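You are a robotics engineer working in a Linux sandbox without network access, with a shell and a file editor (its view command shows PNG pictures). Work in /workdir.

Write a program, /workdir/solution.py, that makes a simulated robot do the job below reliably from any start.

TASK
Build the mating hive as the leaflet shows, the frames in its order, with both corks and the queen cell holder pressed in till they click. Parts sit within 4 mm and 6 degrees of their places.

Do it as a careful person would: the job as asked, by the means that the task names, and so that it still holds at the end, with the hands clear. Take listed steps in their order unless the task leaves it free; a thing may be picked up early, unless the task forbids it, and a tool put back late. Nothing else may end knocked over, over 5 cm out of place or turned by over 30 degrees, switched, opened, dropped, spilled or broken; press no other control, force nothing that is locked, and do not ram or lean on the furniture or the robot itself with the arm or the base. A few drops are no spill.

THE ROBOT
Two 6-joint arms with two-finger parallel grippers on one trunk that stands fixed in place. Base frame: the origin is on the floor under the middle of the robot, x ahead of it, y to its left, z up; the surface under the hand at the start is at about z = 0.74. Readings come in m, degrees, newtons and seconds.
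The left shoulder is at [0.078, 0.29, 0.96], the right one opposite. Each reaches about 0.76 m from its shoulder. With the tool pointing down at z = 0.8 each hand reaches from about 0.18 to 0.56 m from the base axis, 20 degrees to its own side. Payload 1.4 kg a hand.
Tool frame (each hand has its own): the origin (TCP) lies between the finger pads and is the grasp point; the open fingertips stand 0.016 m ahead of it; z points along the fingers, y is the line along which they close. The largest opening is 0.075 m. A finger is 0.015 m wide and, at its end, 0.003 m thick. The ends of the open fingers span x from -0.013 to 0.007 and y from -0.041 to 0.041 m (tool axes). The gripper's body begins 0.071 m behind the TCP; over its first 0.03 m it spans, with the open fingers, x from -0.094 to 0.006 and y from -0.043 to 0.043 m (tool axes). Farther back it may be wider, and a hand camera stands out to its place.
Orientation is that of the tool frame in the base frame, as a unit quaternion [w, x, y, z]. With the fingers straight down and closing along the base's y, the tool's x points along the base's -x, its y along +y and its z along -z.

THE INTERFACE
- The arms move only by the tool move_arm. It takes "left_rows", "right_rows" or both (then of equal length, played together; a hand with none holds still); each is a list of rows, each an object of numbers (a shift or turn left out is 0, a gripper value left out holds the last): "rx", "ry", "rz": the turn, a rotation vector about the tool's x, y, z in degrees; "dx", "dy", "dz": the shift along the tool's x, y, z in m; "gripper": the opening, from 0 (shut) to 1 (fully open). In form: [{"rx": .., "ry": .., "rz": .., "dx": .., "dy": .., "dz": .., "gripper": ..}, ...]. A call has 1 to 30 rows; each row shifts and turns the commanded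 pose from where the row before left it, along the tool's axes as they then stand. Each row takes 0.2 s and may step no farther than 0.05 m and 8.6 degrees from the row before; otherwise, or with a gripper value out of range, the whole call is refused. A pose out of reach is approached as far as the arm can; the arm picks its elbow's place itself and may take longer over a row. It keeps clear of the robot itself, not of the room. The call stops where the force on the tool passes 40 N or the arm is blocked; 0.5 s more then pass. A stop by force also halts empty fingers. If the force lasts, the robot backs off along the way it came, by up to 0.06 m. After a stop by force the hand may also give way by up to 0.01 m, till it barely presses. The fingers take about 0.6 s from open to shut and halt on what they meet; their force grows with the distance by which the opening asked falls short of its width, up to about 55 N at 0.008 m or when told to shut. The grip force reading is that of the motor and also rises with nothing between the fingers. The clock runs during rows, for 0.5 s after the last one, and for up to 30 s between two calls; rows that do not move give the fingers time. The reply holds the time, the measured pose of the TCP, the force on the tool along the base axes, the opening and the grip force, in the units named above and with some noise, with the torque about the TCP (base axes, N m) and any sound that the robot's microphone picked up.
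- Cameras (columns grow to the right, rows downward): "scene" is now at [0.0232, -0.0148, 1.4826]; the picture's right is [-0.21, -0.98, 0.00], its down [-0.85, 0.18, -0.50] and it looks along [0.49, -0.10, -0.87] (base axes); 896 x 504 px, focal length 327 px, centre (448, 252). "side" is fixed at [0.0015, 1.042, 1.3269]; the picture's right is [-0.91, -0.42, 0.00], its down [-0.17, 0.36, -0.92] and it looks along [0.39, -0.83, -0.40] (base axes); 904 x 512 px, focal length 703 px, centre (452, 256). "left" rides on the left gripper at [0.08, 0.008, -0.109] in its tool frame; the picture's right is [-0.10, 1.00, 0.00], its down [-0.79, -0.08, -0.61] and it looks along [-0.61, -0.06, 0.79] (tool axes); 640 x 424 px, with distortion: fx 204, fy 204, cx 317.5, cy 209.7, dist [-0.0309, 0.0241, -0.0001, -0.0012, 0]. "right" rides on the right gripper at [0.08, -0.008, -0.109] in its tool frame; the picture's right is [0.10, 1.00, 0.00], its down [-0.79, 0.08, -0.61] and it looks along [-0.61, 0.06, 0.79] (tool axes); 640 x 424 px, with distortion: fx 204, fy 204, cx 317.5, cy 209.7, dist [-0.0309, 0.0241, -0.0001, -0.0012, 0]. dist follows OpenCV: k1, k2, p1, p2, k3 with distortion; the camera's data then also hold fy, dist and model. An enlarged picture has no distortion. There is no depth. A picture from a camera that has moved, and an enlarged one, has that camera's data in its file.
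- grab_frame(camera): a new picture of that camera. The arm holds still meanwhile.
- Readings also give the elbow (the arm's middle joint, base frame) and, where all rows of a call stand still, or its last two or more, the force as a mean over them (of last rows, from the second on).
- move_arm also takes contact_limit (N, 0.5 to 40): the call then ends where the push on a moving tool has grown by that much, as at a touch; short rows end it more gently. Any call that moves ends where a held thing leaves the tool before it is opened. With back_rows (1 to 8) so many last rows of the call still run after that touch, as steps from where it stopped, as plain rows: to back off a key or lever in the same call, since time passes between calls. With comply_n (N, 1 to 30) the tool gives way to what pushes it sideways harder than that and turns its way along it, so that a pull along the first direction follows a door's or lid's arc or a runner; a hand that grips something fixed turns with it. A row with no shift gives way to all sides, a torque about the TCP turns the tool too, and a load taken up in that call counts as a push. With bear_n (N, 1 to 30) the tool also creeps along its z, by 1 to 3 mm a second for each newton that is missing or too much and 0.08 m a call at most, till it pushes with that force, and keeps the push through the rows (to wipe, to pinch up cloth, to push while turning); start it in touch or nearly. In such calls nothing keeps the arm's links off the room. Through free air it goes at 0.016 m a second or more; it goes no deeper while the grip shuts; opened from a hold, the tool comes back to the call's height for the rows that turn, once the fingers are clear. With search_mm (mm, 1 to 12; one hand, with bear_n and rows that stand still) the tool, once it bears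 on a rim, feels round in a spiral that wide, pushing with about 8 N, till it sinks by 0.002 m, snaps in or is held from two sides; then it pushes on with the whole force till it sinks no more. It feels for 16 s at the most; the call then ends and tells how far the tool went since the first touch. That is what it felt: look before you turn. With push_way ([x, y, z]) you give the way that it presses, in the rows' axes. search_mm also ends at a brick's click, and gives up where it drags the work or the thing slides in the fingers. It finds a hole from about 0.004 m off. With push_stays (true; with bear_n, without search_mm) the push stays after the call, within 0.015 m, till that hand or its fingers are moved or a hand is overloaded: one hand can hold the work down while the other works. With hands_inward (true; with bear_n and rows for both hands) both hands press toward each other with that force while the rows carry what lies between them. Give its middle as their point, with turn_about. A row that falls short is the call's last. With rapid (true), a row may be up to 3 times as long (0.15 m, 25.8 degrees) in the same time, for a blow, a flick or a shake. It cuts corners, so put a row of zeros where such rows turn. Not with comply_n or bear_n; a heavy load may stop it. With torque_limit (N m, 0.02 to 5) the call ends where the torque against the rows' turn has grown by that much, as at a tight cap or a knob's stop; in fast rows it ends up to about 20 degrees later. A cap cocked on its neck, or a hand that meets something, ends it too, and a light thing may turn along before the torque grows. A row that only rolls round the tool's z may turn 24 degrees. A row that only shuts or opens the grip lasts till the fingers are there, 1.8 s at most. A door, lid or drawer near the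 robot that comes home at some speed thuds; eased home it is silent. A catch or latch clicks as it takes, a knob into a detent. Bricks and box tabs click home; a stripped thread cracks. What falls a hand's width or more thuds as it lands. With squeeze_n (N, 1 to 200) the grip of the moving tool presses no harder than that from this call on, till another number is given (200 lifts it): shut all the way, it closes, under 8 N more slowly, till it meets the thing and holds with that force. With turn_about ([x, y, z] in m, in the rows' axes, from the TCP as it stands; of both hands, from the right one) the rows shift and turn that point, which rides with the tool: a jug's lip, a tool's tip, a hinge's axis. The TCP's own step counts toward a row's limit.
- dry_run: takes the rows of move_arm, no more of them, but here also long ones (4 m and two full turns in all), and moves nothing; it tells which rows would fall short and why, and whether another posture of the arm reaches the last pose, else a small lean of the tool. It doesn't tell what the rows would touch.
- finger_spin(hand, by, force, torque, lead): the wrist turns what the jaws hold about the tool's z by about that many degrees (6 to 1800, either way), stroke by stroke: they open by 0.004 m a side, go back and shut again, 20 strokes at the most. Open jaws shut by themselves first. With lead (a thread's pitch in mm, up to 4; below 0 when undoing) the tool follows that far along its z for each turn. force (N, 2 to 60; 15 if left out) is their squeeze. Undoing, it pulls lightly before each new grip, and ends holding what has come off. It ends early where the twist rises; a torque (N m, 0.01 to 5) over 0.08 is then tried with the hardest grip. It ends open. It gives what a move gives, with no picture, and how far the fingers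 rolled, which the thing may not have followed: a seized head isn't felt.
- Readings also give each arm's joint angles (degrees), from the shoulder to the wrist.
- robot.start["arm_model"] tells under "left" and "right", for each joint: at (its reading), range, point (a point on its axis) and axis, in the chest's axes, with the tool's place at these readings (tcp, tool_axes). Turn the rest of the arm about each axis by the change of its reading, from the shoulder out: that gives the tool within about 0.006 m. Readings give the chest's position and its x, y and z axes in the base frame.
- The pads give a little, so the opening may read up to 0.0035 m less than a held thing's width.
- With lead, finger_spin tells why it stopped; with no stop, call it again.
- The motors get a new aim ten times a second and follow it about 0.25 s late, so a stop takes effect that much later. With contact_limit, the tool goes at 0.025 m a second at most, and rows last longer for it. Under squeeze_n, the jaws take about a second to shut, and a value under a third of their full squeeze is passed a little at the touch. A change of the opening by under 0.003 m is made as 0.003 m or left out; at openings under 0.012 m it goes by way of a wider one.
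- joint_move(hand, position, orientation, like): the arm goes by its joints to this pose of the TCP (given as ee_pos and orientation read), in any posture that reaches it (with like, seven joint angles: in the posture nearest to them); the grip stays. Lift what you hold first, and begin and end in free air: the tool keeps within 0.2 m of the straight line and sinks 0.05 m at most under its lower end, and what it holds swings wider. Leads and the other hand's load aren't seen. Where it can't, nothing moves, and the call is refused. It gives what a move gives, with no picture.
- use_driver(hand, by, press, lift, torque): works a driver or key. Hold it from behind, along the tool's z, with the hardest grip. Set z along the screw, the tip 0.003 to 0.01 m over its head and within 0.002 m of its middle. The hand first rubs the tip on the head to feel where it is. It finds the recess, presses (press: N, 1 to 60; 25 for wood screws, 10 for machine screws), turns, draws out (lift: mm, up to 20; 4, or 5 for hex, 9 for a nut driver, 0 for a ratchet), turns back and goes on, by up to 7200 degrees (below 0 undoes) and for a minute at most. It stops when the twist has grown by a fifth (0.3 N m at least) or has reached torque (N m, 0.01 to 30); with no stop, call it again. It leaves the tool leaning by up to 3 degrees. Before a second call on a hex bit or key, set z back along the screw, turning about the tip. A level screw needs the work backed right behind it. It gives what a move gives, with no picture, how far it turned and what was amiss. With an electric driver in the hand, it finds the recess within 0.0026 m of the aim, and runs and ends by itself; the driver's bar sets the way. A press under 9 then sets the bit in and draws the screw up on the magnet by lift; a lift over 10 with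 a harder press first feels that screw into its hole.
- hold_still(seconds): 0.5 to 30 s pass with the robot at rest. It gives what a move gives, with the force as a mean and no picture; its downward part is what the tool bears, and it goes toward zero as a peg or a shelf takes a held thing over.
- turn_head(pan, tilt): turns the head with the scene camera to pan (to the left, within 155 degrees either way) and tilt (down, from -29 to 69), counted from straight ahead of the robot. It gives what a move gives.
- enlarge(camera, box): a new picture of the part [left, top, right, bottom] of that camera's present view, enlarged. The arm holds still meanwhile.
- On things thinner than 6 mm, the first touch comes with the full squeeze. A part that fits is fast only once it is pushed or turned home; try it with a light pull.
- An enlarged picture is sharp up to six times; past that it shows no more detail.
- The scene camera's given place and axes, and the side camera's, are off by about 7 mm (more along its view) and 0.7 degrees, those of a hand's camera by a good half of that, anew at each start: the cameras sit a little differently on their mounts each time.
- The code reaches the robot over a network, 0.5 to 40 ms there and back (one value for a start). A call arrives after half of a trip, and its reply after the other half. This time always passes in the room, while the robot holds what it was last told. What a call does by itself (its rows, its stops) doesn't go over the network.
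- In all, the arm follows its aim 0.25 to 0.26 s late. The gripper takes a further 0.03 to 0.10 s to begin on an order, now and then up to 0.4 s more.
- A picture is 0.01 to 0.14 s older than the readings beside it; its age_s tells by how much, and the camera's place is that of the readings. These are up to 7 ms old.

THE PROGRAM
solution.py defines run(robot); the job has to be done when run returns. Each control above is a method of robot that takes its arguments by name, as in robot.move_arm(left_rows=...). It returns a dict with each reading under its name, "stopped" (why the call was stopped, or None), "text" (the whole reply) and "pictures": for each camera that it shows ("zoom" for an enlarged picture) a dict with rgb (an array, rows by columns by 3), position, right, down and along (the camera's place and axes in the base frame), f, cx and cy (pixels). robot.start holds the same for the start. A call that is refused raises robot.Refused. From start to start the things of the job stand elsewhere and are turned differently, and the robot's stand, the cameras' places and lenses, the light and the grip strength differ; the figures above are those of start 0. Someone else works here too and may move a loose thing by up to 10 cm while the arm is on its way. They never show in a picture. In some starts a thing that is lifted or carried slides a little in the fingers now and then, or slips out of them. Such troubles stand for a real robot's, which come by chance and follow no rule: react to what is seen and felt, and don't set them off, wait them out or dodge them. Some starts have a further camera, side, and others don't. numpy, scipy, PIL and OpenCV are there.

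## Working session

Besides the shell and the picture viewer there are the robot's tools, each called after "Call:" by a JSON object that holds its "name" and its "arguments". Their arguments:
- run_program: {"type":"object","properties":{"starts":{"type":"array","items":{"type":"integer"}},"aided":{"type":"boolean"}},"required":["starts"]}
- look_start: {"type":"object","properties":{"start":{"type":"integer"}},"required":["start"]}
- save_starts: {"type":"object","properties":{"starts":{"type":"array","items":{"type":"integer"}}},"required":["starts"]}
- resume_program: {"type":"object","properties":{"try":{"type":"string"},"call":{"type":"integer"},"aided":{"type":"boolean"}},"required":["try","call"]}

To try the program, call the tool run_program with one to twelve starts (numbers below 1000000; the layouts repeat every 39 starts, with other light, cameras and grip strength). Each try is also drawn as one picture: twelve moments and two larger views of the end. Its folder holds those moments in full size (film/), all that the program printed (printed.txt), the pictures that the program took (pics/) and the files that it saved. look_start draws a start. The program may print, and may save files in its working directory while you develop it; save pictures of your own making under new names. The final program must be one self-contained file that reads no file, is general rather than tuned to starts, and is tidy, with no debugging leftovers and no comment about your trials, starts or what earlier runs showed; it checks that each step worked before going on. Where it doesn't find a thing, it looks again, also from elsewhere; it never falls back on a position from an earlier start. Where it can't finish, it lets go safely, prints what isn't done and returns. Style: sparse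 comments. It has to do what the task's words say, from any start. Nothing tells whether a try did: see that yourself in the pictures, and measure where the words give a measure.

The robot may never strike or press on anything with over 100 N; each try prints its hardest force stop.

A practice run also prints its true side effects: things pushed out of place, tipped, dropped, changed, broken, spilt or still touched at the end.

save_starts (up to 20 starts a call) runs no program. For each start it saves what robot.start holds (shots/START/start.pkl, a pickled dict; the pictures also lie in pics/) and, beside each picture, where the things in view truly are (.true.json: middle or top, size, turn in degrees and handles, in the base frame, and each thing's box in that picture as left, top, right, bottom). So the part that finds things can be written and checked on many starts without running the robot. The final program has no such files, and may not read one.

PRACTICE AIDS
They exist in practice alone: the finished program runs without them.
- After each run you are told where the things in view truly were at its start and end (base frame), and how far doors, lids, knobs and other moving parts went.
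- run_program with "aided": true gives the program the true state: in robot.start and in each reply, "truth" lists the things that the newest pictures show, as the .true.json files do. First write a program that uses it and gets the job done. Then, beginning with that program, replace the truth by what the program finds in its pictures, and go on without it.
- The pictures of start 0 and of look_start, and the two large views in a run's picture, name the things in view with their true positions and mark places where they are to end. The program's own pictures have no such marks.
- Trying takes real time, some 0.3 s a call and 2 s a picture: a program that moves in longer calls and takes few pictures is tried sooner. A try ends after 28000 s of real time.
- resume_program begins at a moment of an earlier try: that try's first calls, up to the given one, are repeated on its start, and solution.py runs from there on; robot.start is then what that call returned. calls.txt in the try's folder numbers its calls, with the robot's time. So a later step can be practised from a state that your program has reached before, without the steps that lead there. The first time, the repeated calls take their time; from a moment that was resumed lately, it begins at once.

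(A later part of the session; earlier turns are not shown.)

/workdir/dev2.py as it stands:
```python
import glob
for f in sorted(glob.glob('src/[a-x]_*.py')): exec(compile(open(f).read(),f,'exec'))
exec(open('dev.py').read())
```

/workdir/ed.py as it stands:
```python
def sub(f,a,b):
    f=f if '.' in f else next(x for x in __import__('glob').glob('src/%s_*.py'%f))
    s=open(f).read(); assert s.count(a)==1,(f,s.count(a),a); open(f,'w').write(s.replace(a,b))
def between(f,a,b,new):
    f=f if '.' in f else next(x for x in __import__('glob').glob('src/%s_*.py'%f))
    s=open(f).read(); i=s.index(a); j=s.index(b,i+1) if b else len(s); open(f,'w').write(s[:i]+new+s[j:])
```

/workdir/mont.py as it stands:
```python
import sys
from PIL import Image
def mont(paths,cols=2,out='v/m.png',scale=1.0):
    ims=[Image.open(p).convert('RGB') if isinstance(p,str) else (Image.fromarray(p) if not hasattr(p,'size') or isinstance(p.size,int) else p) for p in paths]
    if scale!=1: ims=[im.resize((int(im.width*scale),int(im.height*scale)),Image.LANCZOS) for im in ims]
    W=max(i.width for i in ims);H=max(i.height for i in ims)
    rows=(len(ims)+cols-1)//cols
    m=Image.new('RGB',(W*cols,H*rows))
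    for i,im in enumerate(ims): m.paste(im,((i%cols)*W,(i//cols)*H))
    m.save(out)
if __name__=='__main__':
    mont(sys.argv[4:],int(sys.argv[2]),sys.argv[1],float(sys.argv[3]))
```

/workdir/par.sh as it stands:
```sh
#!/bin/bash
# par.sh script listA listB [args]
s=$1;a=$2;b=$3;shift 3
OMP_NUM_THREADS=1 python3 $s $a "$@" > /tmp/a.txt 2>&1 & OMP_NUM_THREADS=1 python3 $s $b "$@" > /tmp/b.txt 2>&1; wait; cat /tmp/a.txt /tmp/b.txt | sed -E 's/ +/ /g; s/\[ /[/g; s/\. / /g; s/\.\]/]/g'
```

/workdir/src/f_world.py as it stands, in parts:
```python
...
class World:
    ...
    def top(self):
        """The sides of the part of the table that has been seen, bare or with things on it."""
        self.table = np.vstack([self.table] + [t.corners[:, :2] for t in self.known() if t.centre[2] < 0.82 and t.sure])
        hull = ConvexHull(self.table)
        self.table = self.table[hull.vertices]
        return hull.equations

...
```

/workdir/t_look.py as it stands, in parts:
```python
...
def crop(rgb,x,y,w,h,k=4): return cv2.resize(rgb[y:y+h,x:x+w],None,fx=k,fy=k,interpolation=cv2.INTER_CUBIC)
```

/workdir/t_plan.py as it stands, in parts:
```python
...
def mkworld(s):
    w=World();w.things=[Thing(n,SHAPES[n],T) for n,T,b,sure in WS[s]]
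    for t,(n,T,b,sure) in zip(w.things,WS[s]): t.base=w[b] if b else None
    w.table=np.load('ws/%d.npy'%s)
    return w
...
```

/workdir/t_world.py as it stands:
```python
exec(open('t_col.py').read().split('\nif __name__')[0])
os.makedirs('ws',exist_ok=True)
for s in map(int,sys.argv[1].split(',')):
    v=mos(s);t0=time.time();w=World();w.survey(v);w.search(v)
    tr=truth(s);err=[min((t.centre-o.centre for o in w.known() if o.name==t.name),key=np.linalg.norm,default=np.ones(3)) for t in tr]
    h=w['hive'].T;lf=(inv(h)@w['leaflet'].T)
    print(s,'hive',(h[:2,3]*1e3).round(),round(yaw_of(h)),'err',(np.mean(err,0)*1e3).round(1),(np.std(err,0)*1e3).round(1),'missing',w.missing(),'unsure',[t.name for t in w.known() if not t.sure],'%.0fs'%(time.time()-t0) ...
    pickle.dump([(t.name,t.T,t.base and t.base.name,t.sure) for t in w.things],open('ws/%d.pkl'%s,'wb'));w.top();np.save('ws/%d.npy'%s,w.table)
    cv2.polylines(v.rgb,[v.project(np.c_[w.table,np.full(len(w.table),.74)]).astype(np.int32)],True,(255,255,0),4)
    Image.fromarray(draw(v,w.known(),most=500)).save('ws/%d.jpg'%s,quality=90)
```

View /workdir/v/m.jpg

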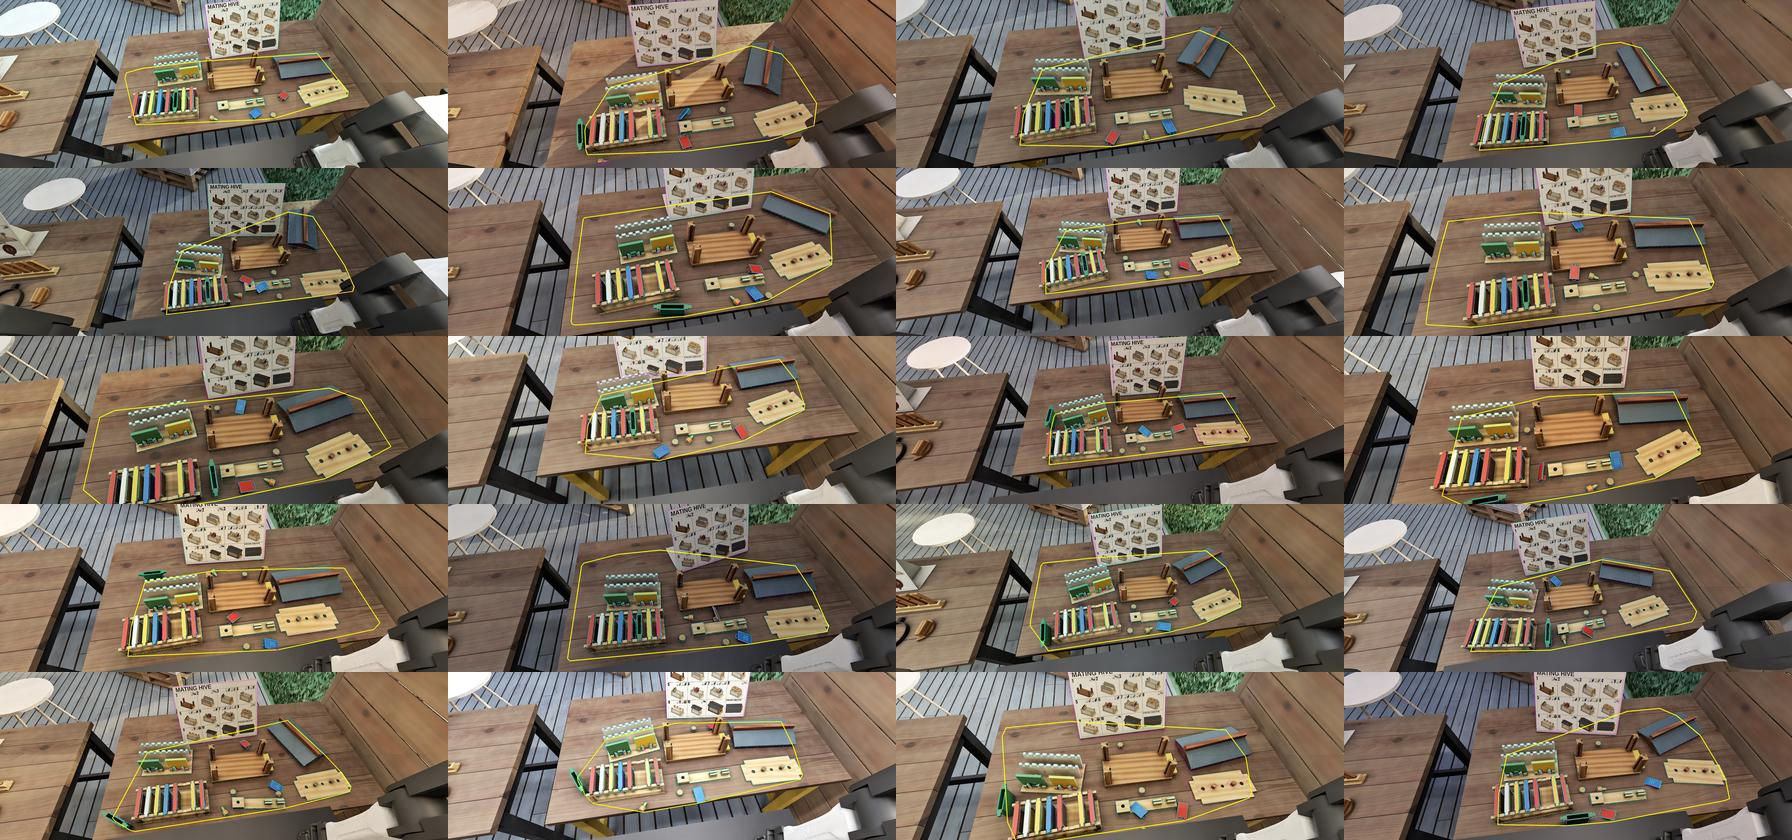

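```bash
cd /workdir; cat > /tmp/e7.py <<'E'
from ed import *
between('f',"        patch = ndimage.label","\n    def review",'''        ours = np.all(grid[..., :2] @ self.top()[:, :2].T + self.top()[:, 2] < 0, -1)
        table = ndimage.binary_propagation(ours, mask=ours | ndimage.binary_opening(wood | ours, np.ones((7, 7))))
        self.table = np.vstack([self.table, grid[ndimage.binary_erosion(table, np.ones((3, 3)), 4), :2]])
''')
E
PYTHONPATH=. python3 /tmp/e7.py; ./par.sh t_world.py 0,1,2,3,4,5,6,7,8,9 10,11,12,13,14,15,16,17,18,19 >/dev/null; python3 mont.py v/m.jpg 4 0.13 $(for i in $(seq 0 19); do echo ws/$i.jpg; done);  time m=1 ./par.sh t_dry.py 0,1,2,3,4,5,6,7,8,9 10,11,12,13,14,15,16,17,18,19 | grep -E "==|FAIL|MB|SHOVE" | sed -E 's/FETCH[^>]*>[^>]*(>|$)/F /g; s/NONE > //g' | cut -c1-260 | tr '\n' '|'
```

```text
== start 0 [0.54 -0.13]|371 MB|== start 1 [0.44 -0.18]|holder None > noshove holder 0 0 3s FAIL no way to get at the holder @['advance']|371 MB|== start 2 [0.49 -0.14]|prepare F  push > SHOVE cork [621 -8] [-15 31] +32deg 40.7>38.3 25 6 9s |371 MB|== start 3 [0.45 -0.15]|371 MB|== start 4 [0.44 -0.25]|371 MB|== start 5 [0.49 -0.28]|371 MB|roof push > SHOVE roof [659 -717] [45 66] -22deg 102.4>70.7 > push > SHOVE roof [704 -651] [46 37] -19deg 70.7>37.5 > drag > SHOVE roof [751 -614] [-220 61] -2deg 37.5>4.2 > R(0,0,62)y place 5.7 t14 r6 52 15 7s |== start 6 [0.57 -0.19]|prepare F  drag > SHOVE hive [573 -192] [-44 -1] -0deg 60.8>2.8 > None > noshove hive > F |462 MB|== start 7 [0.49 -0.14]|462 MB|== start 8 [0.44 -0.14]|462 MB|== start 9 [0.6 -0.19]|prepare drag > SHOVE hive [604 -188] [-40 -1] -0deg 60.8>4.3 > None > noshove hive 13 3 12s |462 MB|roof push > SHOVE roof [714 -566] [-5 -55] +16deg 73.4>36.2 > R(57,0,60)y hand over 25.5 37 15 2s |==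 start 10 [0.54 -0.19]|378 MB|== start 11 [0.45 -0.09]|378 MB|== start 12 [0.44 -0.14]|378 MB|== start 13 [0.44 -0.24]|378 MB|== start 14 [0.48 -0.2 ]|378 MB|== start 15 [0.44 -0.08]|prepare F  F  push > SHOVE holder [216 -13] [-4 -44] -51deg 26.2>1.4 40 10 9s |378 MB|== start 16 [0.43 -0.14]|378 MB|== start 17 [0.54 -0.18]|prepare None > noshove entrance slide > F  F  drag > SHOVE hive [542 -181] [-44 0] -0deg 60.8>2.2 > None > noshove hive > F |408 MB|== start 18 [0.44 -0.14]|408 MB|== start 19 [0.43 -0.25]|408 MB|
real	4m33.829s
user	8m16.110s
sys	0m5.243s
```

View /workdir/v/m.jpg

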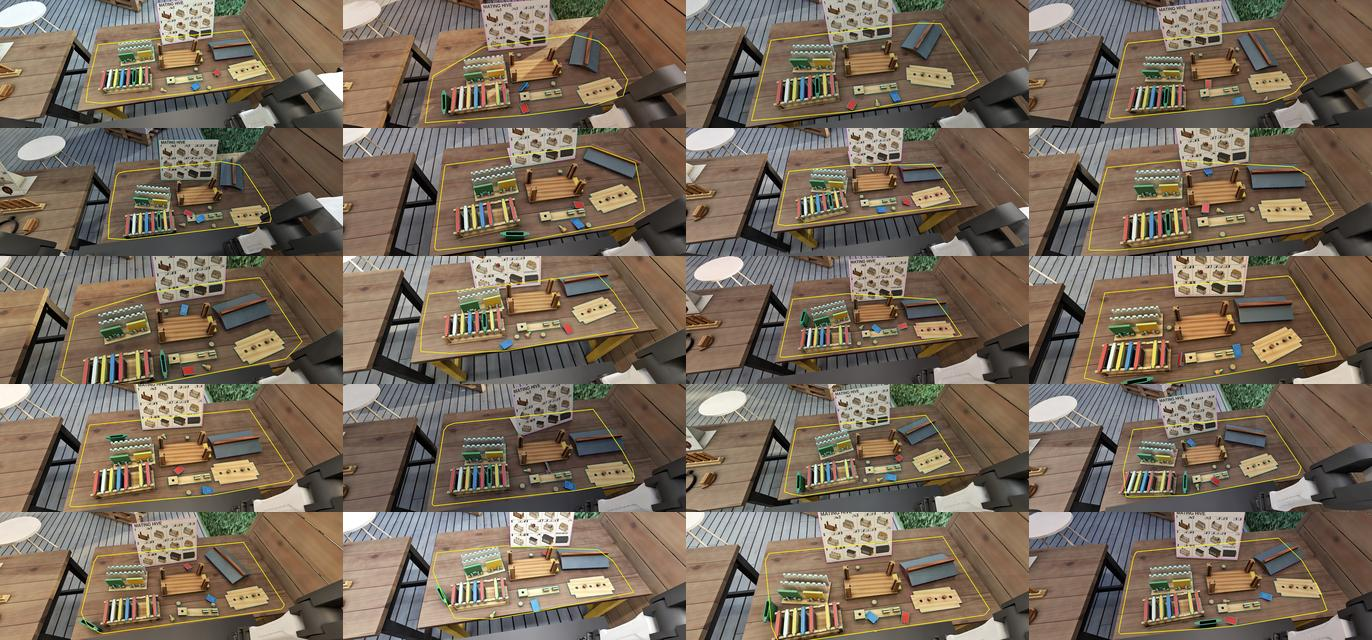

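```bash
cd /workdir; cat > t_tmp.py <<'E'
exec(open('t_plan.py').read().split("if __name__")[0])
for s in (0,6,9,10,17):
    w=mkworld(s);print(s,(w['hive'].T[0,3]-w.table[:,0].min()+.02).round(3),end='; ')
print([s for s in range(20) if os.path.exists('shots/%d/pics/000_side.png'%s)])
ims=[]
for s in (1,18):
    im=Image.open('ws/%d.jpg'%s);ims.append(im.crop((600,560,1500,990)))
for s in (1,18):
    for c in ('side','left','right'):
        f='shots/%d/pics/000_%s.png'%(s,c)
        if os.path.exists(f): ims.append(Image.open(f).crop((0,60,900,490)) if c=='side' else Image.open(f))
from mont import mont
mont(ims,2,'v/m.jpg',0.8)
E
python3 t_tmp.py
```

```text
0 0.278; 6 0.268; 9 0.299; 10 0.277; 17 0.303; [0, 1, 2, 3, 4, 5, 6, 7, 8, 9, 10, 11, 12, 13, 14, 15, 16, 17, 18, 19]
```

View /workdir/v/m.jpg

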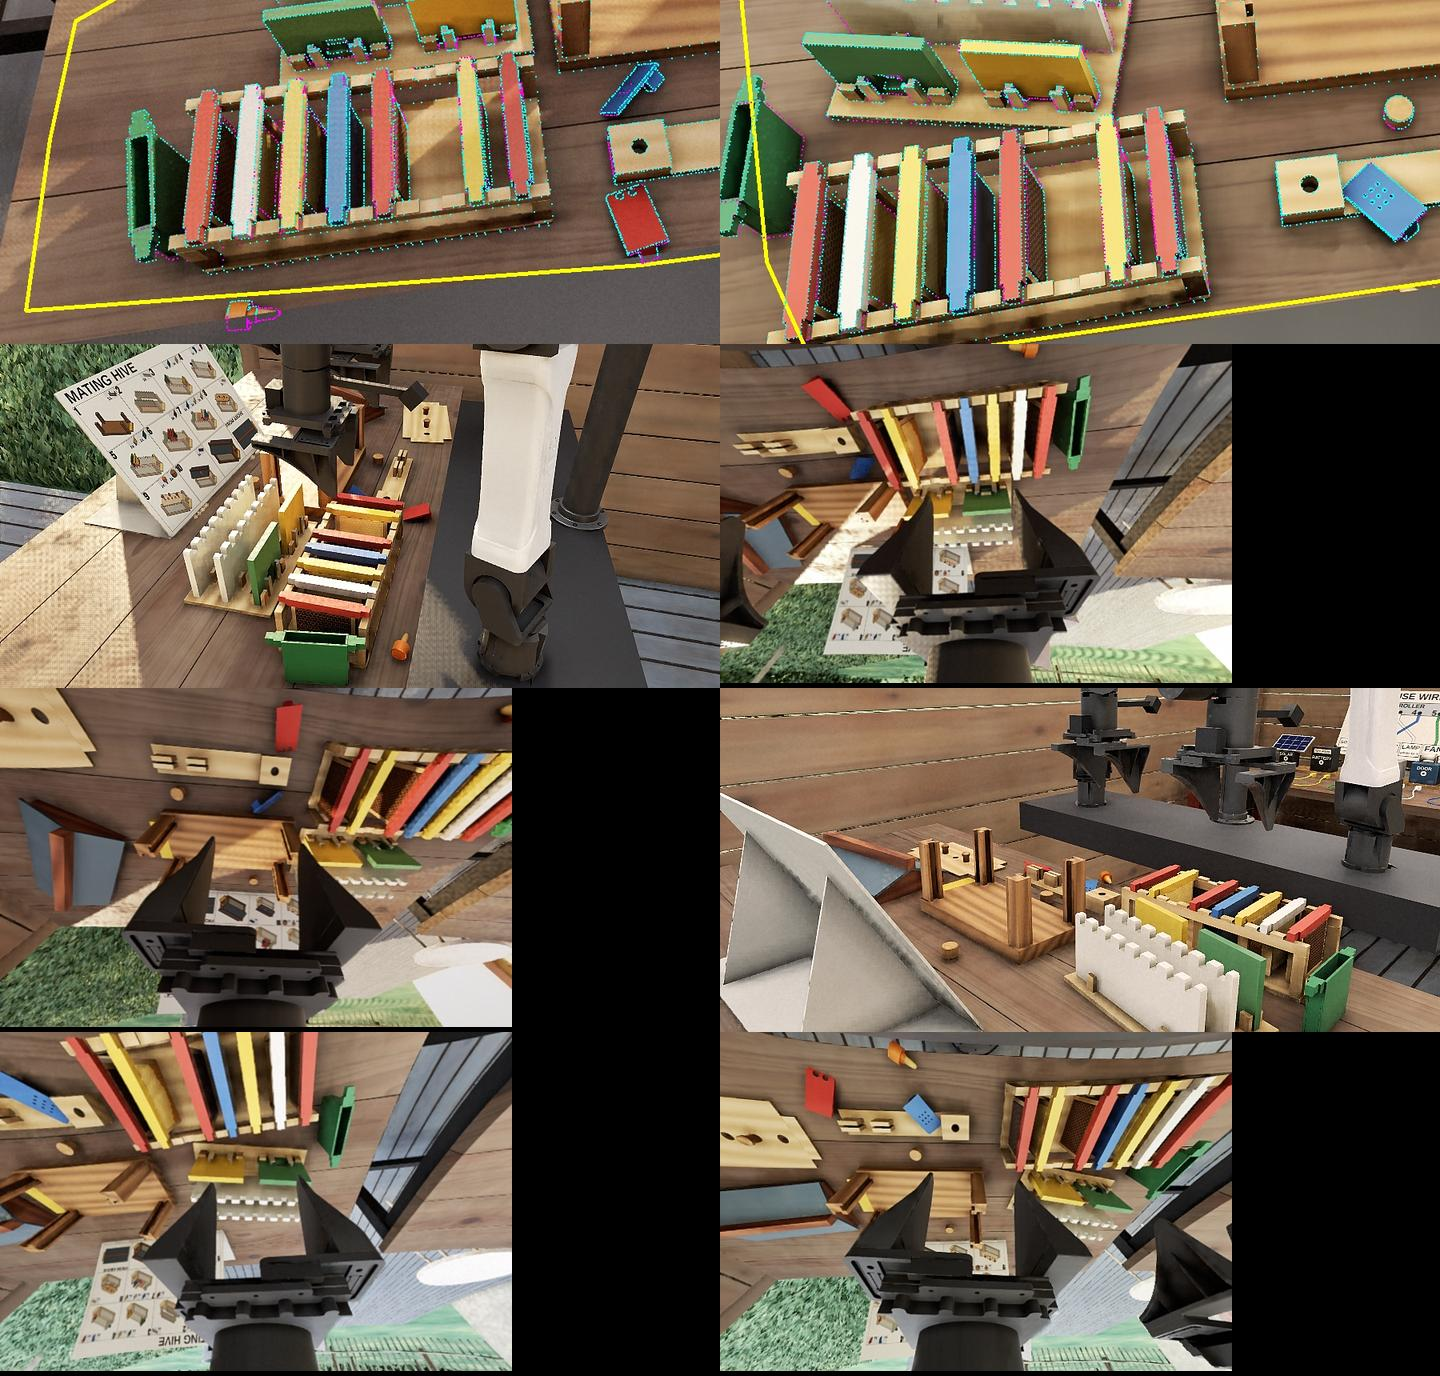

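```bash
cd /workdir; wc -l src/*.py; cat src/k_build.py src/z_debug.py
```

```text
   204 src/a_kin.py
   125 src/b_solid.py
   121 src/c_shapes.py
   293 src/d_see.py
   170 src/e_find.py
   236 src/f_world.py
   151 src/g_hand.py
   391 src/h_plan.py
   177 src/i_arm.py
   280 src/j_job.py
   257 src/k_build.py
  2405 total


# ---------------------------------------------------------------- getting at things

class Fetcher(Handler):
    def planner(self, part, place, step=None):
        room = self.world.room([part], step) if step else self.room([part])
        return Planner(self.arms, room, part.name, alike(part.name, place), way_in(part.name), self.world.top())

    def outlook(self, spots, weight):
        """The arm and pose from which the hand's camera sees the most of some weighted spots, and those that it sees."""
        room, options = self.room(), []
        for arm in self.arms:
            aims = spots[RNG.choice(len(spots), 600, p=weight / weight.sum())]
            Ts = np.array([tool_pose(aim, RNG.normal(0, 0.35, 3) - Z, RNG.normal(0, 1, 3)) @ at(-50, 0, -RNG.uniform(90, 230)) for aim in aims])
            q, spare = arm.solve(Ts)
            Ts, q = Ts[spare > 5], q[spare > 5]
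            for T in Ts[room.clear(arm, q, arm.width, 3)][:80]:
                eye = eyes_of(T[None])[0]
                x, y, z = ((spots - eye) @ T[:3, :3]).T
                seen = (-0.5 * z < x) & (x < 0.2 * z) & (np.abs(y) < 0.6 * z) & (z < 0.42) & (eye[2] - spots[:, 2] > 0.7 * z)
                seen[seen] = room.shows(eye, spots[seen])
                options.append((weight @ seen, arm, T, seen))
        if not any(o[0] for o in options):
            raise Snag('no place to look from')
        return max(options, key=lambda o: o[0])[1:]

    def scan(self, names):
        """Looks from close by for parts that are missing or doubtful."""
        world = self.world
        doubtful = [t for t in world.known() if t.name in names and not t.sure and t.base is None]
        world.things = [t for t in world.things if t not in doubtful]
        spots, weight = world.nooks(np.array(self.robot.start['pictures']['scene']['position']))
        for thing in doubtful:
            weight += 50 * np.exp(-np.sum((spots - thing.centre)[:, :2] ** 2, 1) / 0.03 ** 2)
        for _ in range(10):
            if not set(names) & set(world.missing()):
                return
            arm, T, seen = self.outlook(spots, weight)
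            self.park(arm.other)
            self.reach(arm, T)
            self.look(arm, np.vstack([spots[seen], spots[seen] + 0.03 * Z, arm.T[:3, 3]]))
            world.search(arm.view, arm.body(), fallen=True, least=0.65)
            weight[seen] *= 0.02

    def fetch(self, part, plan):
        """Takes a part in whatever way it can be had and sets it down where there is room."""
        arm = plan.chain
        self.park(arm.other)
        if not self.sight(arm, part, plan.hold):
            return
        G = self.close_on(arm, part, plan.hold)
        if arm.width < 1.5 * MM:
            raise Snag('the fingers missed the %s' % part.name)
        arm.load, arm.G, arm.hold = part, G, Holds(G, arm.width, max(plan.hold.opening, arm.width + 0.01), 0)
        arm.source, part.sure = (None, part.T), False
        arm.glide(shifted(arm.T, 0.03 * Z))
        self.reach(arm, shifted(plan.S, 0.03 * Z) @ G)
        self.look(arm, carry(arm.T, [(0.06, 0.12, 0.06), (0.06, -0.12, 0.06), (0, 0, 0)]))
        self.lower(arm, shifted(plan.S, 0.002 * Z))
        self.scan([part.name])

    def shove(self, thing, hardship, gain):
        """Drags or pushes a thing over the table, if that makes it less hard to deal with."""
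        plan = Slider(self.arms, self.world, thing).best(hardship, gain)
        if not np.isfinite(plan.cost):
            return False
        arm, hold, first = plan.chain, plan.hold, thing.T
        self.park(arm.other)
        if not self.sight(arm, thing, hold):
            return True
        if plan.kind == 'drag':
            self.close_on(arm, thing, hold)
            arm.glide(shifted(arm.T, 3 * MM * Z))
            arm.glide(shifted(plan.end, 3 * MM * Z), 0.005)
            arm.glide(shifted(arm.T, -2 * MM * Z))
            arm.grip(hold.width + 2 * MM, hold.opening)
        else:
            back = -0.01 * unit((plan.end - first @ hold.A)[:3, 3])
            self.reach(arm, shifted(thing.T @ hold.A, back + 0.02 * Z))
            self.see_part(arm, thing, 0.3)
            arm.glide(shifted(thing.T @ hold.A, back))
            arm.glide(thing.T @ inv(first) @ plan.end, 0.004)
            arm.glide(shifted(arm.T, back + 0.01 * Z))
        self.world.move(thing, plan.S)
        arm.glide(arm.T @ at(0, 0, -STAND_OFF))
        self.world.review(self.overview())
        return True

    def free(self, part, place, step=None):
        """Does something to make a part easier to take. Tells whether there was anything to do."""
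        planner = self.planner(part, place)
        if part.name in SMALL:
            plan = planner.aside(planner.picks(part.T, [0.03 * Z], rough_grips(part.name)), part.T, self.planner(part, place, step))
            if np.isfinite(plan.cost):
                self.fetch(part, plan)
                return True
        return part.base is None and self.shove(part, planner.hardship, 1)

    def shift_hive(self, hardship, gain):
        """Moves the hive so that it is less hard to deal with, but never far from where it stood."""
        def bounded(S):
            return hardship(S) + [1000 * (shift > 0.047 or angle > 20) for shift, angle in (gap(T, self.first_place) for T in S)]

        return self.shove(self.world['hive'], bounded, gain)

    def easy(self, part, place):
        planner = self.planner(part, place, part.name)
        picks = planner.picks(part.T, way_out(part))
        return sum(np.sum(h.cost < 4) for h in picks.values()) > 3 and np.isfinite(planner.plan(picks).cost)

    def sort_out(self, up_to=1.0):
        """Moves the small parts that won't be easy to take when their turn comes. Returns those that stay hard."""
        stuck = []
        for name, local in {name: local for name, local in STEPS if name in SMALL}.items():
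            place = self.world.place(local)
            for _ in range(4):
                hard = [t for t in self.world.known() if t.name == name and t.centre[0] < up_to and not self.easy(t, place)]
                if not any(self.free(part, place, name) for part in hard):
                    stuck += hard
                    break
        return stuck

    def prepare(self):
        """Sees to it that the parts and their places can be got at, before the walls stand in the way."""
        world, x = self.world, self.first_place[0, 3]
        self.scan(list(DEPTH))
        if x > 0.552 or any(t.centre[0] > x for t in self.sort_out()):
            world.site, ends = shifted(self.first_place, -0.043 * X), np.array([0.14 * X, -0.14 * X])
            self.sort_out(x)
            for _ in range(4):
                if not self.shift_hive(lambda S: np.linalg.norm(placed(S, ends) - carry(world.site, ends), axis=(1, 2)) / MM, 7):
                    break
            world.site = None
            self.sort_out()


# ---------------------------------------------------------------- the work

class Builder(Fetcher):
    def begin(self):
        for arm in self.arms:
            arm.glide(shifted(arm.T, Z * max(0, 1.0 - arm.T[2, 3])))
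        view = self.overview()
        self.world.survey(view)
        self.world.search(view)
        self.first_place = self.world['hive'].T
        for arm in self.arms:
            self.calibrate(arm)

    def advance(self, part, parent, local):
        """Brings a part to its place, or some way towards it."""
        planner, seen = self.planner(part, parent.T @ local), parent.T
        arm = next((a for a in self.arms if a.load is part), None)
        plan = planner.plan(planner.picks(part.T, way_out(part)) if arm is None else {arm: arm.hold[None]})
        if arm is None and part.name not in SMALL and plan.cost > 14:
            plan = cheapest([plan, planner.plan(planner.picks(part.T, way_out(part), rough_grips(part.name)))])
        if not np.isfinite(plan.cost):
            if arm is not None:
                return self.put_aside(arm)
            if any(planner.ends().values()):
                done = self.free(part, parent.T @ local)
            else:
                done = self.shift_hive(lambda S: planner.hardship(S @ inv(self.world['hive'].T) @ parent.T @ local), 1)
            if not done:
                raise Snag('no way to get at the %s' % part.name)
            return
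        if arm is None:
            arm = plan.chain
            self.park(arm.other)
            if not self.sight(arm, part, plan.hold):
                return
            self.pick(arm, part, plan.hold)
        while plan.kind == 'hand over':
            self.hand_over(arm, plan)
            arm, plan = plan.taker, plan.then
        if plan.kind == 'place':
            self.insert(arm, parent, inv(seen) @ plan.S)
        else:
            self.set_down(arm, plan.S)

    def put_aside(self, arm):
        part = arm.load
        planner = self.planner(part, part.T)
        for T in [arm.source[1]] + [group[0].T for group in rests(part.name, True)] + [part.T]:
            plan = planner.aside({arm: arm.hold[None]}, T, planner)
            if np.isfinite(plan.cost):
                self.reach(arm, shifted(plan.S, 0.03 * Z) @ arm.G)
                return self.lower(arm, plan.S)
        raise Snag('no room to put the %s down' % part.name)

    def withdraw(self, arm):
        """Draws a hand, with what it holds, out from between the things."""
        part = arm.load
        if part is not None and (arm.lost or arm.width < arm.hold.width - 5 * MM):
            arm.load, part.sure, (part.base, part.T) = None, False, arm.source
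        if arm.load is None and np.abs(arm.q - PARKED).max() > 5:
            arm.grip(max(arm.width, arm.opening))
            arm.glide(arm.T @ at(0, 0, -STAND_OFF))
        elif arm.load is not None:
            room = self.room()
            lifts = [shifted(arm.T, Z * h * MM) for h in range(0, 140, 10)]
            q, spare = arm.solve(lifts)
            done = room.clear(arm, q, arm.width, 1, arm.carried()) | (np.roll(spare, -1) < -2)
            arm.glide(lifts[done.argmax() if done.any() else -1], 0.005)

    def recover(self):
        """Clears the hands away and takes stock."""
        for arm in sorted(self.arms, key=lambda a: a.load is not None):
            self.withdraw(arm)
            self.park(arm)
        holder = next((a for a in self.arms if a.load), None)
        if holder and not holder.load.sure:
            self.put_aside(holder)
        elif holder:
            return self.see_load(holder, None, self.world['hive'], slack(self.world['hive']) * 3)
        self.world.review(self.overview())

    def persist(self, action, *args):
        reason = None
        for _ in range(8):
            try:
                if reason:
                    self.recover()
                return action(*args)
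            except (Snag, self.robot.Refused) as snag:
                reason = snag
        raise Snag(reason)

    def step(self, name, local):
        world, hive = self.world, self.world['hive']
        parent, spot = world[PARENT.get(name, 'hive')], carry(hive.T @ local, 0 * Z)
        if parent is not hive:
            local = inv(dict(STEPS)[parent.name]) @ local
            if parent.name == 'crown board' and parent.T[:3, 0] @ hive.T[:3, 0] < 0:
                local = turn(Z, 180) @ local
        for _ in range(12):
            if not any(a.load for a in self.arms) and not any(t.name == name and not t.home and (t.sure or t.base) for t in world.known()):
                self.scan([name])
            parts = [a.load for a in self.arms if a.load] or [t for t in world.known() if t.name == name and not t.home]
            if not parts:
                raise Snag('the %s is not to be seen' % name)
            part = min(parts, key=lambda t: np.linalg.norm(t.centre - spot) + (t.base is not hive and not t.sure))
            self.advance(part, parent, local)
            if part.home:
                return
        raise Snag('the %s does not come within reach' % name)

    def build(self):
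        self.begin()
        self.persist(self.prepare)
        for name, local in STEPS:
            self.persist(self.step, name, local)


def run(robot):
    Builder(robot).build()cat: src/z_debug.py: No such file or directory
```

```bash
cd /workdir; cat src/j_job.py
```

```text
# ---------------------------------------------------------------- moving and looking

class Hands:
    """The two arms in the world of things."""

    def __init__(self, robot):
        self.robot, self.world = robot, World()
        self.arms = [Arm(robot, hand) for hand in HANDS]
        self.arms[0].other, self.arms[1].other = self.arms[::-1]

    def room(self, but=()):
        return self.world.room([arm.load for arm in self.arms] + list(but))

    def go(self, arm, q, shake=0.0):
        other = arm.other
        nodes = route(arm, self.room(), arm.q, q, arm.width, arm.carried(), balls(other, other.q, other.width, other.carried()))
        arm.follow([arm.aim] + nodes[1:], shake)

    def reach(self, arm, T, shake=0.0):
        q, spare = arm.solve(T)
        if spare[0] < -4:
            raise Snag('out of reach of the %s arm' % arm.hand)
        self.go(arm, q[0], shake)

    def park(self, arm):
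        if arm.load is None and np.abs(arm.q - PARKED).max() > 5:
            self.go(arm, PARKED)

    def overview(self):
        for arm in self.arms:
            self.park(arm)
        self.robot.turn_head(pan=-8, tilt=57)
        view = mosaic([self.robot.enlarge(camera='scene', box=[left, top, left + 304, top + 171])['pictures']['zoom']
                       for top in (84, 249) for left in (0, 296, 592)])
        view.T = view.told @ self.world.level
        return view

    def vantage(self, arm, part, T):
        """A pose well clear of everything, from which the hand sees a part that it is to grip at T."""
        back, up = np.array(list(itertools.product((45, 60, 80, 105), (0, 20, 45, 75, 110)))).T
        Ts = np.array([shifted(T @ at(0, 0, -b), Z * u * MM) for b, u in zip(back, up)])
        q, spare = arm.solve(Ts)
        room, other = self.room(), arm.other
        near = apart(*balls(arm, q, arm.width), *balls(other, other.q, other.width, other.carried()))
        cost = (np.hypot(back, up) + 100 * ~self.room([part]).shows(eyes_of(Ts), T[:3, 3]) + 80 * ~room.clear(arm, q, arm.width, 3)
                + 200 * ~room.clear(arm, q, arm.width, 2) + 80 * (near < 0.02) + 1000 * (spare < 0))
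        return Ts[cost.argmin()] if cost.min() < 500 else T @ at(0, 0, -STAND_OFF)

    @staticmethod
    def focus(arm, part, T):
        corners = np.vstack([part.corners, carry(T, part.shape.corners)])
        tips = carry(arm.T, np.array([(0, 40, 16), (0, -40, 16), (20, 0, 50)]) * MM)
        return np.vstack([corners[(corners - arm.T[:3, 3]) @ arm.T[:3, 0] > -0.04], tips])

    def look(self, arm, pts, target=None, ways=None):
        """Looks at some points and corrects the arms, the load and the things. Returns how well each thing fits."""
        view, world, other = arm.picture(pts), self.world, arm.other
        own, others = arm.body(), other.body()
        fixed = [t for t in world.known([arm.load, other.load]) if t.name != 'leaflet']
        near = [t for t in fixed if np.linalg.norm(t.centre - pts.mean(0)) < t.shape.radius + 0.5 * np.linalg.norm(np.ptp(pts, axis=0)) + 0.2]
        everything = near + own + others + [world['leaflet'], PLATFORM]

        def match(things, unknowns, most=500, wide=True):
            return fit([view], things, [t for t in everything if t and t not in things], unknowns, most, wide, 3 if wide else 1)

        eye = Unknown([view] + own, arm.T[:3, 3], arm.ways(arm.q))
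        match(near, [eye], 200)
        unknowns = [eye] + [Unknown(world.family(b), b.centre, slack(b) / 2) for b in near if b.base is None and b is not target]
        if target is not None and target is other.load:
            unknowns.append(Unknown(others, other.T[:3, 3], np.hstack([other.ways(other.q), leeway(3, 1)])))
            match([target], unknowns[-1:])
        elif target is not None:
            for u in unknowns:
                u.leave(target)
            ways = slack(target) if ways is None else ways
            kin = [t for t in world.family(target) if t not in own] if target.base is None else [target]
            match(kin, [Unknown(kin, target.centre, ways)])
            unknowns.append(Unknown(kin, target.centre, ways / 2))
        shares = match(near + [target] * (target is not None and target not in near), unknowns, wide=False)
        if arm.load is not None and arm.load.sure:
            part, tool = arm.load, own[2].T
            ways = np.hstack([leeway((3, 0.4, 3), (0.7, 4, 0.7), tool), leeway(0, (0, 0, 3 * (part.name in ROUND)), part.T)])
            held = Unknown([part], tool[:3, 3], ways)
            shares.update(match([part], [held], 700))
            if shares[part][0] < 0.45:
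                first, slid = (shares[part], part.T), Unknown([part], tool[:3, 3], ways * 3)
                shares.update(match([part], [slid], 700))
                if shares[part][0] < 0.6:
                    shares[part], part.T = first
            arm.G = inv(part.T) @ tool
        if target is not None and target is other.load:
            other.learn(other.q, others[2].T, unknowns[-1].doubt)
        arm.learn(arm.q, own[2].T, eye.doubt)
        arm.update()
        other.update()
        return shares

    def calibrate(self, arm):
        self.park(arm.other)
        x, side = self.world['hive'].T[0, 3], SIDE[arm.hand]
        down = turn(Y, 180)
        arm.grip(0.075)
        for k, T in enumerate((pose((0.5 * x + 0.09, 0.2 * side, 1.0), down),
                               pose((x - 0.12, -0.08 + 0.2 * side, 0.98), turn(Z, -45 * side) @ turn(Y, -15) @ down),
                               pose((x - 0.1, -0.08 + 0.16 * side, 0.97), turn(Z, 10 * side) @ turn(Y, -25) @ down))):
            self.reach(arm, T)
            if k == 0:
                arm.find_fingers()
            self.look(arm, carry(arm.T, [(0.08, 0.3, 0.2), (0.08, -0.3, 0.2), (0, 0, 0.016)]))


# ---------------------------------------------------------------- taking and setting

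class Handler(Hands):
    def see_part(self, arm, part, least):
        share, n = self.look(arm, self.focus(arm, part, part.T), part)[part]
        if share < least and n >= 20 or not part.sure and share < 0.55:
            part.sure = part is arm.other.load
            raise Snag('the %s is not where it was' % part.name)
        part.sure = True

    def sight(self, arm, part, hold):
        """Brings the open hand near a part and looks. Tells whether the part lies as it was thought to."""
        before, arm.opening = part.T, hold.opening
        arm.grip(hold.opening)
        self.reach(arm, self.vantage(arm, part, part.T @ hold.A))
        self.see_part(arm, part, 0.45)
        shift, angle = gap(before @ hold.G, part.T @ hold.G)
        return shift < 6 * MM and angle < 6

    def close_on(self, arm, part, hold):
        """Brings the open fingers round a part by sight and shuts them. Returns the tool's pose in the part's frame."""
        def wanted(back=0):
            return part.T @ hold.A @ at(0, 0, -back)

        self.reach(arm, wanted(STAND_OFF), 0.5)
        self.see_part(arm, part, 0.3)
        room = min((hold.opening - hold.width) / 2, 7 * MM)
        if abs((inv(wanted()) @ arm.T)[1, 3]) > 0.4 * room or room < 4 * MM:
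            arm.glide(wanted(0.8 * STAND_OFF), shake=0.5)
            self.see_part(arm, part, 0.3)
        for _ in range(3):
            arm.glide(wanted())
            self.see_part(arm, part, 0.2)
            if gap(arm.T, wanted())[0] < 2.5 * MM:
                break
        if gap(arm.T, wanted())[0] > 6 * MM:
            raise Snag('the fingers do not get round the %s' % part.name)
        G = inv(part.T) @ arm.T
        arm.grip(*np.arange(hold.opening - 8 * MM, hold.width + 6 * MM, -8 * MM), hold.width + 2 * MM, hold.width - 3 * MM, 0, 0)
        return G

    def take(self, arm, part, hold):
        G = hold.G @ inv(hold.A) @ self.close_on(arm, part, hold)
        if not -5 * MM < arm.width - hold.width < 4 * MM:
            raise Snag('the fingers missed the %s' % part.name)
        y = unit(G[:3, 1] * (1, 1, 0)) if part.name in ROUND and abs(hold.G[2, 1]) < 0.5 else hold.G[:3, 1]
        arm.G = tool_pose(G[:3, 3] + y * ((hold.G[:3, 3] - G[:3, 3]) @ y), G[:3, 2] - y * (G[:3, 2] @ y), y)
        arm.load, arm.hold = part, hold

    def see_load(self, arm, T=None, target=None, ways=None):
        """Looks at the load, and at the place that it is to go to, and checks that it is still held as planned."""
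        part = arm.load
        share, n = self.look(arm, self.focus(arm, part, part.T if T is None else T), target, ways)[part]
        if share < 0.25 and n >= 30 and arm.width < arm.hold.width - 2 * MM:
            arm.lost = True
            raise Snag('the %s is not in the hand' % part.name)
        shift, angle = gap(arm.G, arm.hold.G)
        if shift > 7 * MM or angle > 8 and part.name not in ROUND:
            arm.hold = Holds(arm.G, arm.hold.width, arm.hold.opening, 0)
            raise Snag('the %s has slid in the fingers' % part.name)

    def pick(self, arm, part, hold):
        way = way_out(part)
        self.take(arm, part, hold)
        arm.source, part.base = (part.base, part.T), None
        arm.glide(shifted(arm.T, way[-1]))
        self.see_load(arm)

    def let_go(self, arm):
        hold = arm.hold
        arm.glide(arm.T)
        arm.load, arm.opening = None, hold.opening
        arm.grip(hold.width + 2 * MM, hold.opening)
        arm.glide(arm.T @ at(0, 0, -STAND_OFF))

    def hand_over(self, arm, plan):
        part, taker = arm.load, plan.taker
        self.reach(arm, plan.S @ arm.G)
        self.see_load(arm)
        self.sight(taker, part, plan.take)
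        self.take(taker, part, plan.take)
        taker.source = arm.source
        self.let_go(arm)
        self.park(arm)
        self.see_load(taker)

    def lower(self, arm, S):
        part = arm.load
        arm.glide(shifted(S, 0.006 * Z) @ arm.G)
        arm.glide(shifted(S, -0.004 * Z) @ arm.G, 0.002)
        self.let_go(arm)
        part.T, part.sure = S, False

    def set_down(self, arm, S):
        part = arm.load
        self.reach(arm, shifted(S, 0.03 * Z) @ arm.G)
        self.see_load(arm, S)
        self.lower(arm, S)
        part.sure = self.look(arm, self.focus(arm, part, S), part)[part][0] > 0.55

    def insert(self, arm, parent, local):
        """Brings the load over its place, feels it into its guides and lowers it home."""
        part = arm.load
        name, gate = part.name, GATE.get(part.name, DEPTH[part.name])
        lean = 1.2 * ('slide' in name)

        def place(height=0.0, x=0.0, y=0.0):
            return parent.T @ local @ at(x, y, height)

        def see():
            self.see_load(arm, place(), parent)

        def above():
            return part.off(place())[:, 2].max()

        def wiggle(heights, size, lean):
            path = [place(h, size * np.sin(k * 0.41), lean + size * np.sin(k * np.pi / 3)) for k, h in enumerate(heights)]
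            arm.play(list(arm.solve(np.array(path + [place(heights[-1], 0, lean)]) @ arm.G)[0]))

        hovers = [place(DEPTH[name] + h, 0, -8 * lean) @ arm.G for h in (25, 17, 10)]
        self.reach(arm, next((T for T in hovers if arm.solve(T)[1][0] > 0), hovers[-1]))
        see()
        if gate < DEPTH[name]:
            arm.glide(place(DEPTH[name] + 6) @ arm.G)
        for attempt in range(4):
            for _ in range(3):
                arm.glide(place(gate + 4, 0, -2 * lean) @ arm.G, shake=0.5)
                see()
                if np.abs(part.off(place(gate + 4, 0, -2 * lean))[:, :2]).max() < 2:
                    break
            if name in PRESSED:
                break
            wiggle(np.maximum(gate + 3 - np.arange(22 + 6 * attempt), gate - 6), 2.0 + 0.9 * attempt, lean)
            see()
            if above() < gate - 2:
                break
        else:
            raise Snag('the %s does not go in' % name)
        if name in PRESSED:
            self.press(arm)
        for attempt in range(8 * (name not in PRESSED)):
            goal = max(above() - 25, -4)
            arm.glide(place(goal) @ arm.G, 0.005)
            if above() < 2.5:
                break
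            if goal < 0 or above() > goal + 6:
                see()
                if above() < 2.5 + attempt * (goal < 0):
                    break
                wiggle([max(above() - 6, -4)] * 15, 2, 0)
        self.let_go(arm)
        self.confirm(arm, part, place)

    def press(self, arm):
        said = arm.play([], [STILL] * 10, bear_n=25, search_mm=4, push_way=(-arm.T[2, :3]).tolist())
        arm.aim = arm.q
        return 'click' in said

    def confirm(self, arm, part, place):
        """Checks by sight that a part which was let go sits at its place."""
        doubt = 2 + np.abs(part.off(place())).max() / 3
        part.T, part.base = blend(part.T, place(), 0.6), self.world['hive']
        share, n = self.look(arm, self.focus(arm, part, place()), part, leeway((doubt / 2, doubt / 2, doubt), (1, 1, 0.5)))[part]
        if n >= 20 and (share < 0.3 or share > 0.55 and np.abs(part.off(place())).max() > 4):
            part.sure = share > 0.55
            raise Snag('the %s does not sit at its place' % part.name)
        part.T, part.home = place(), True
```

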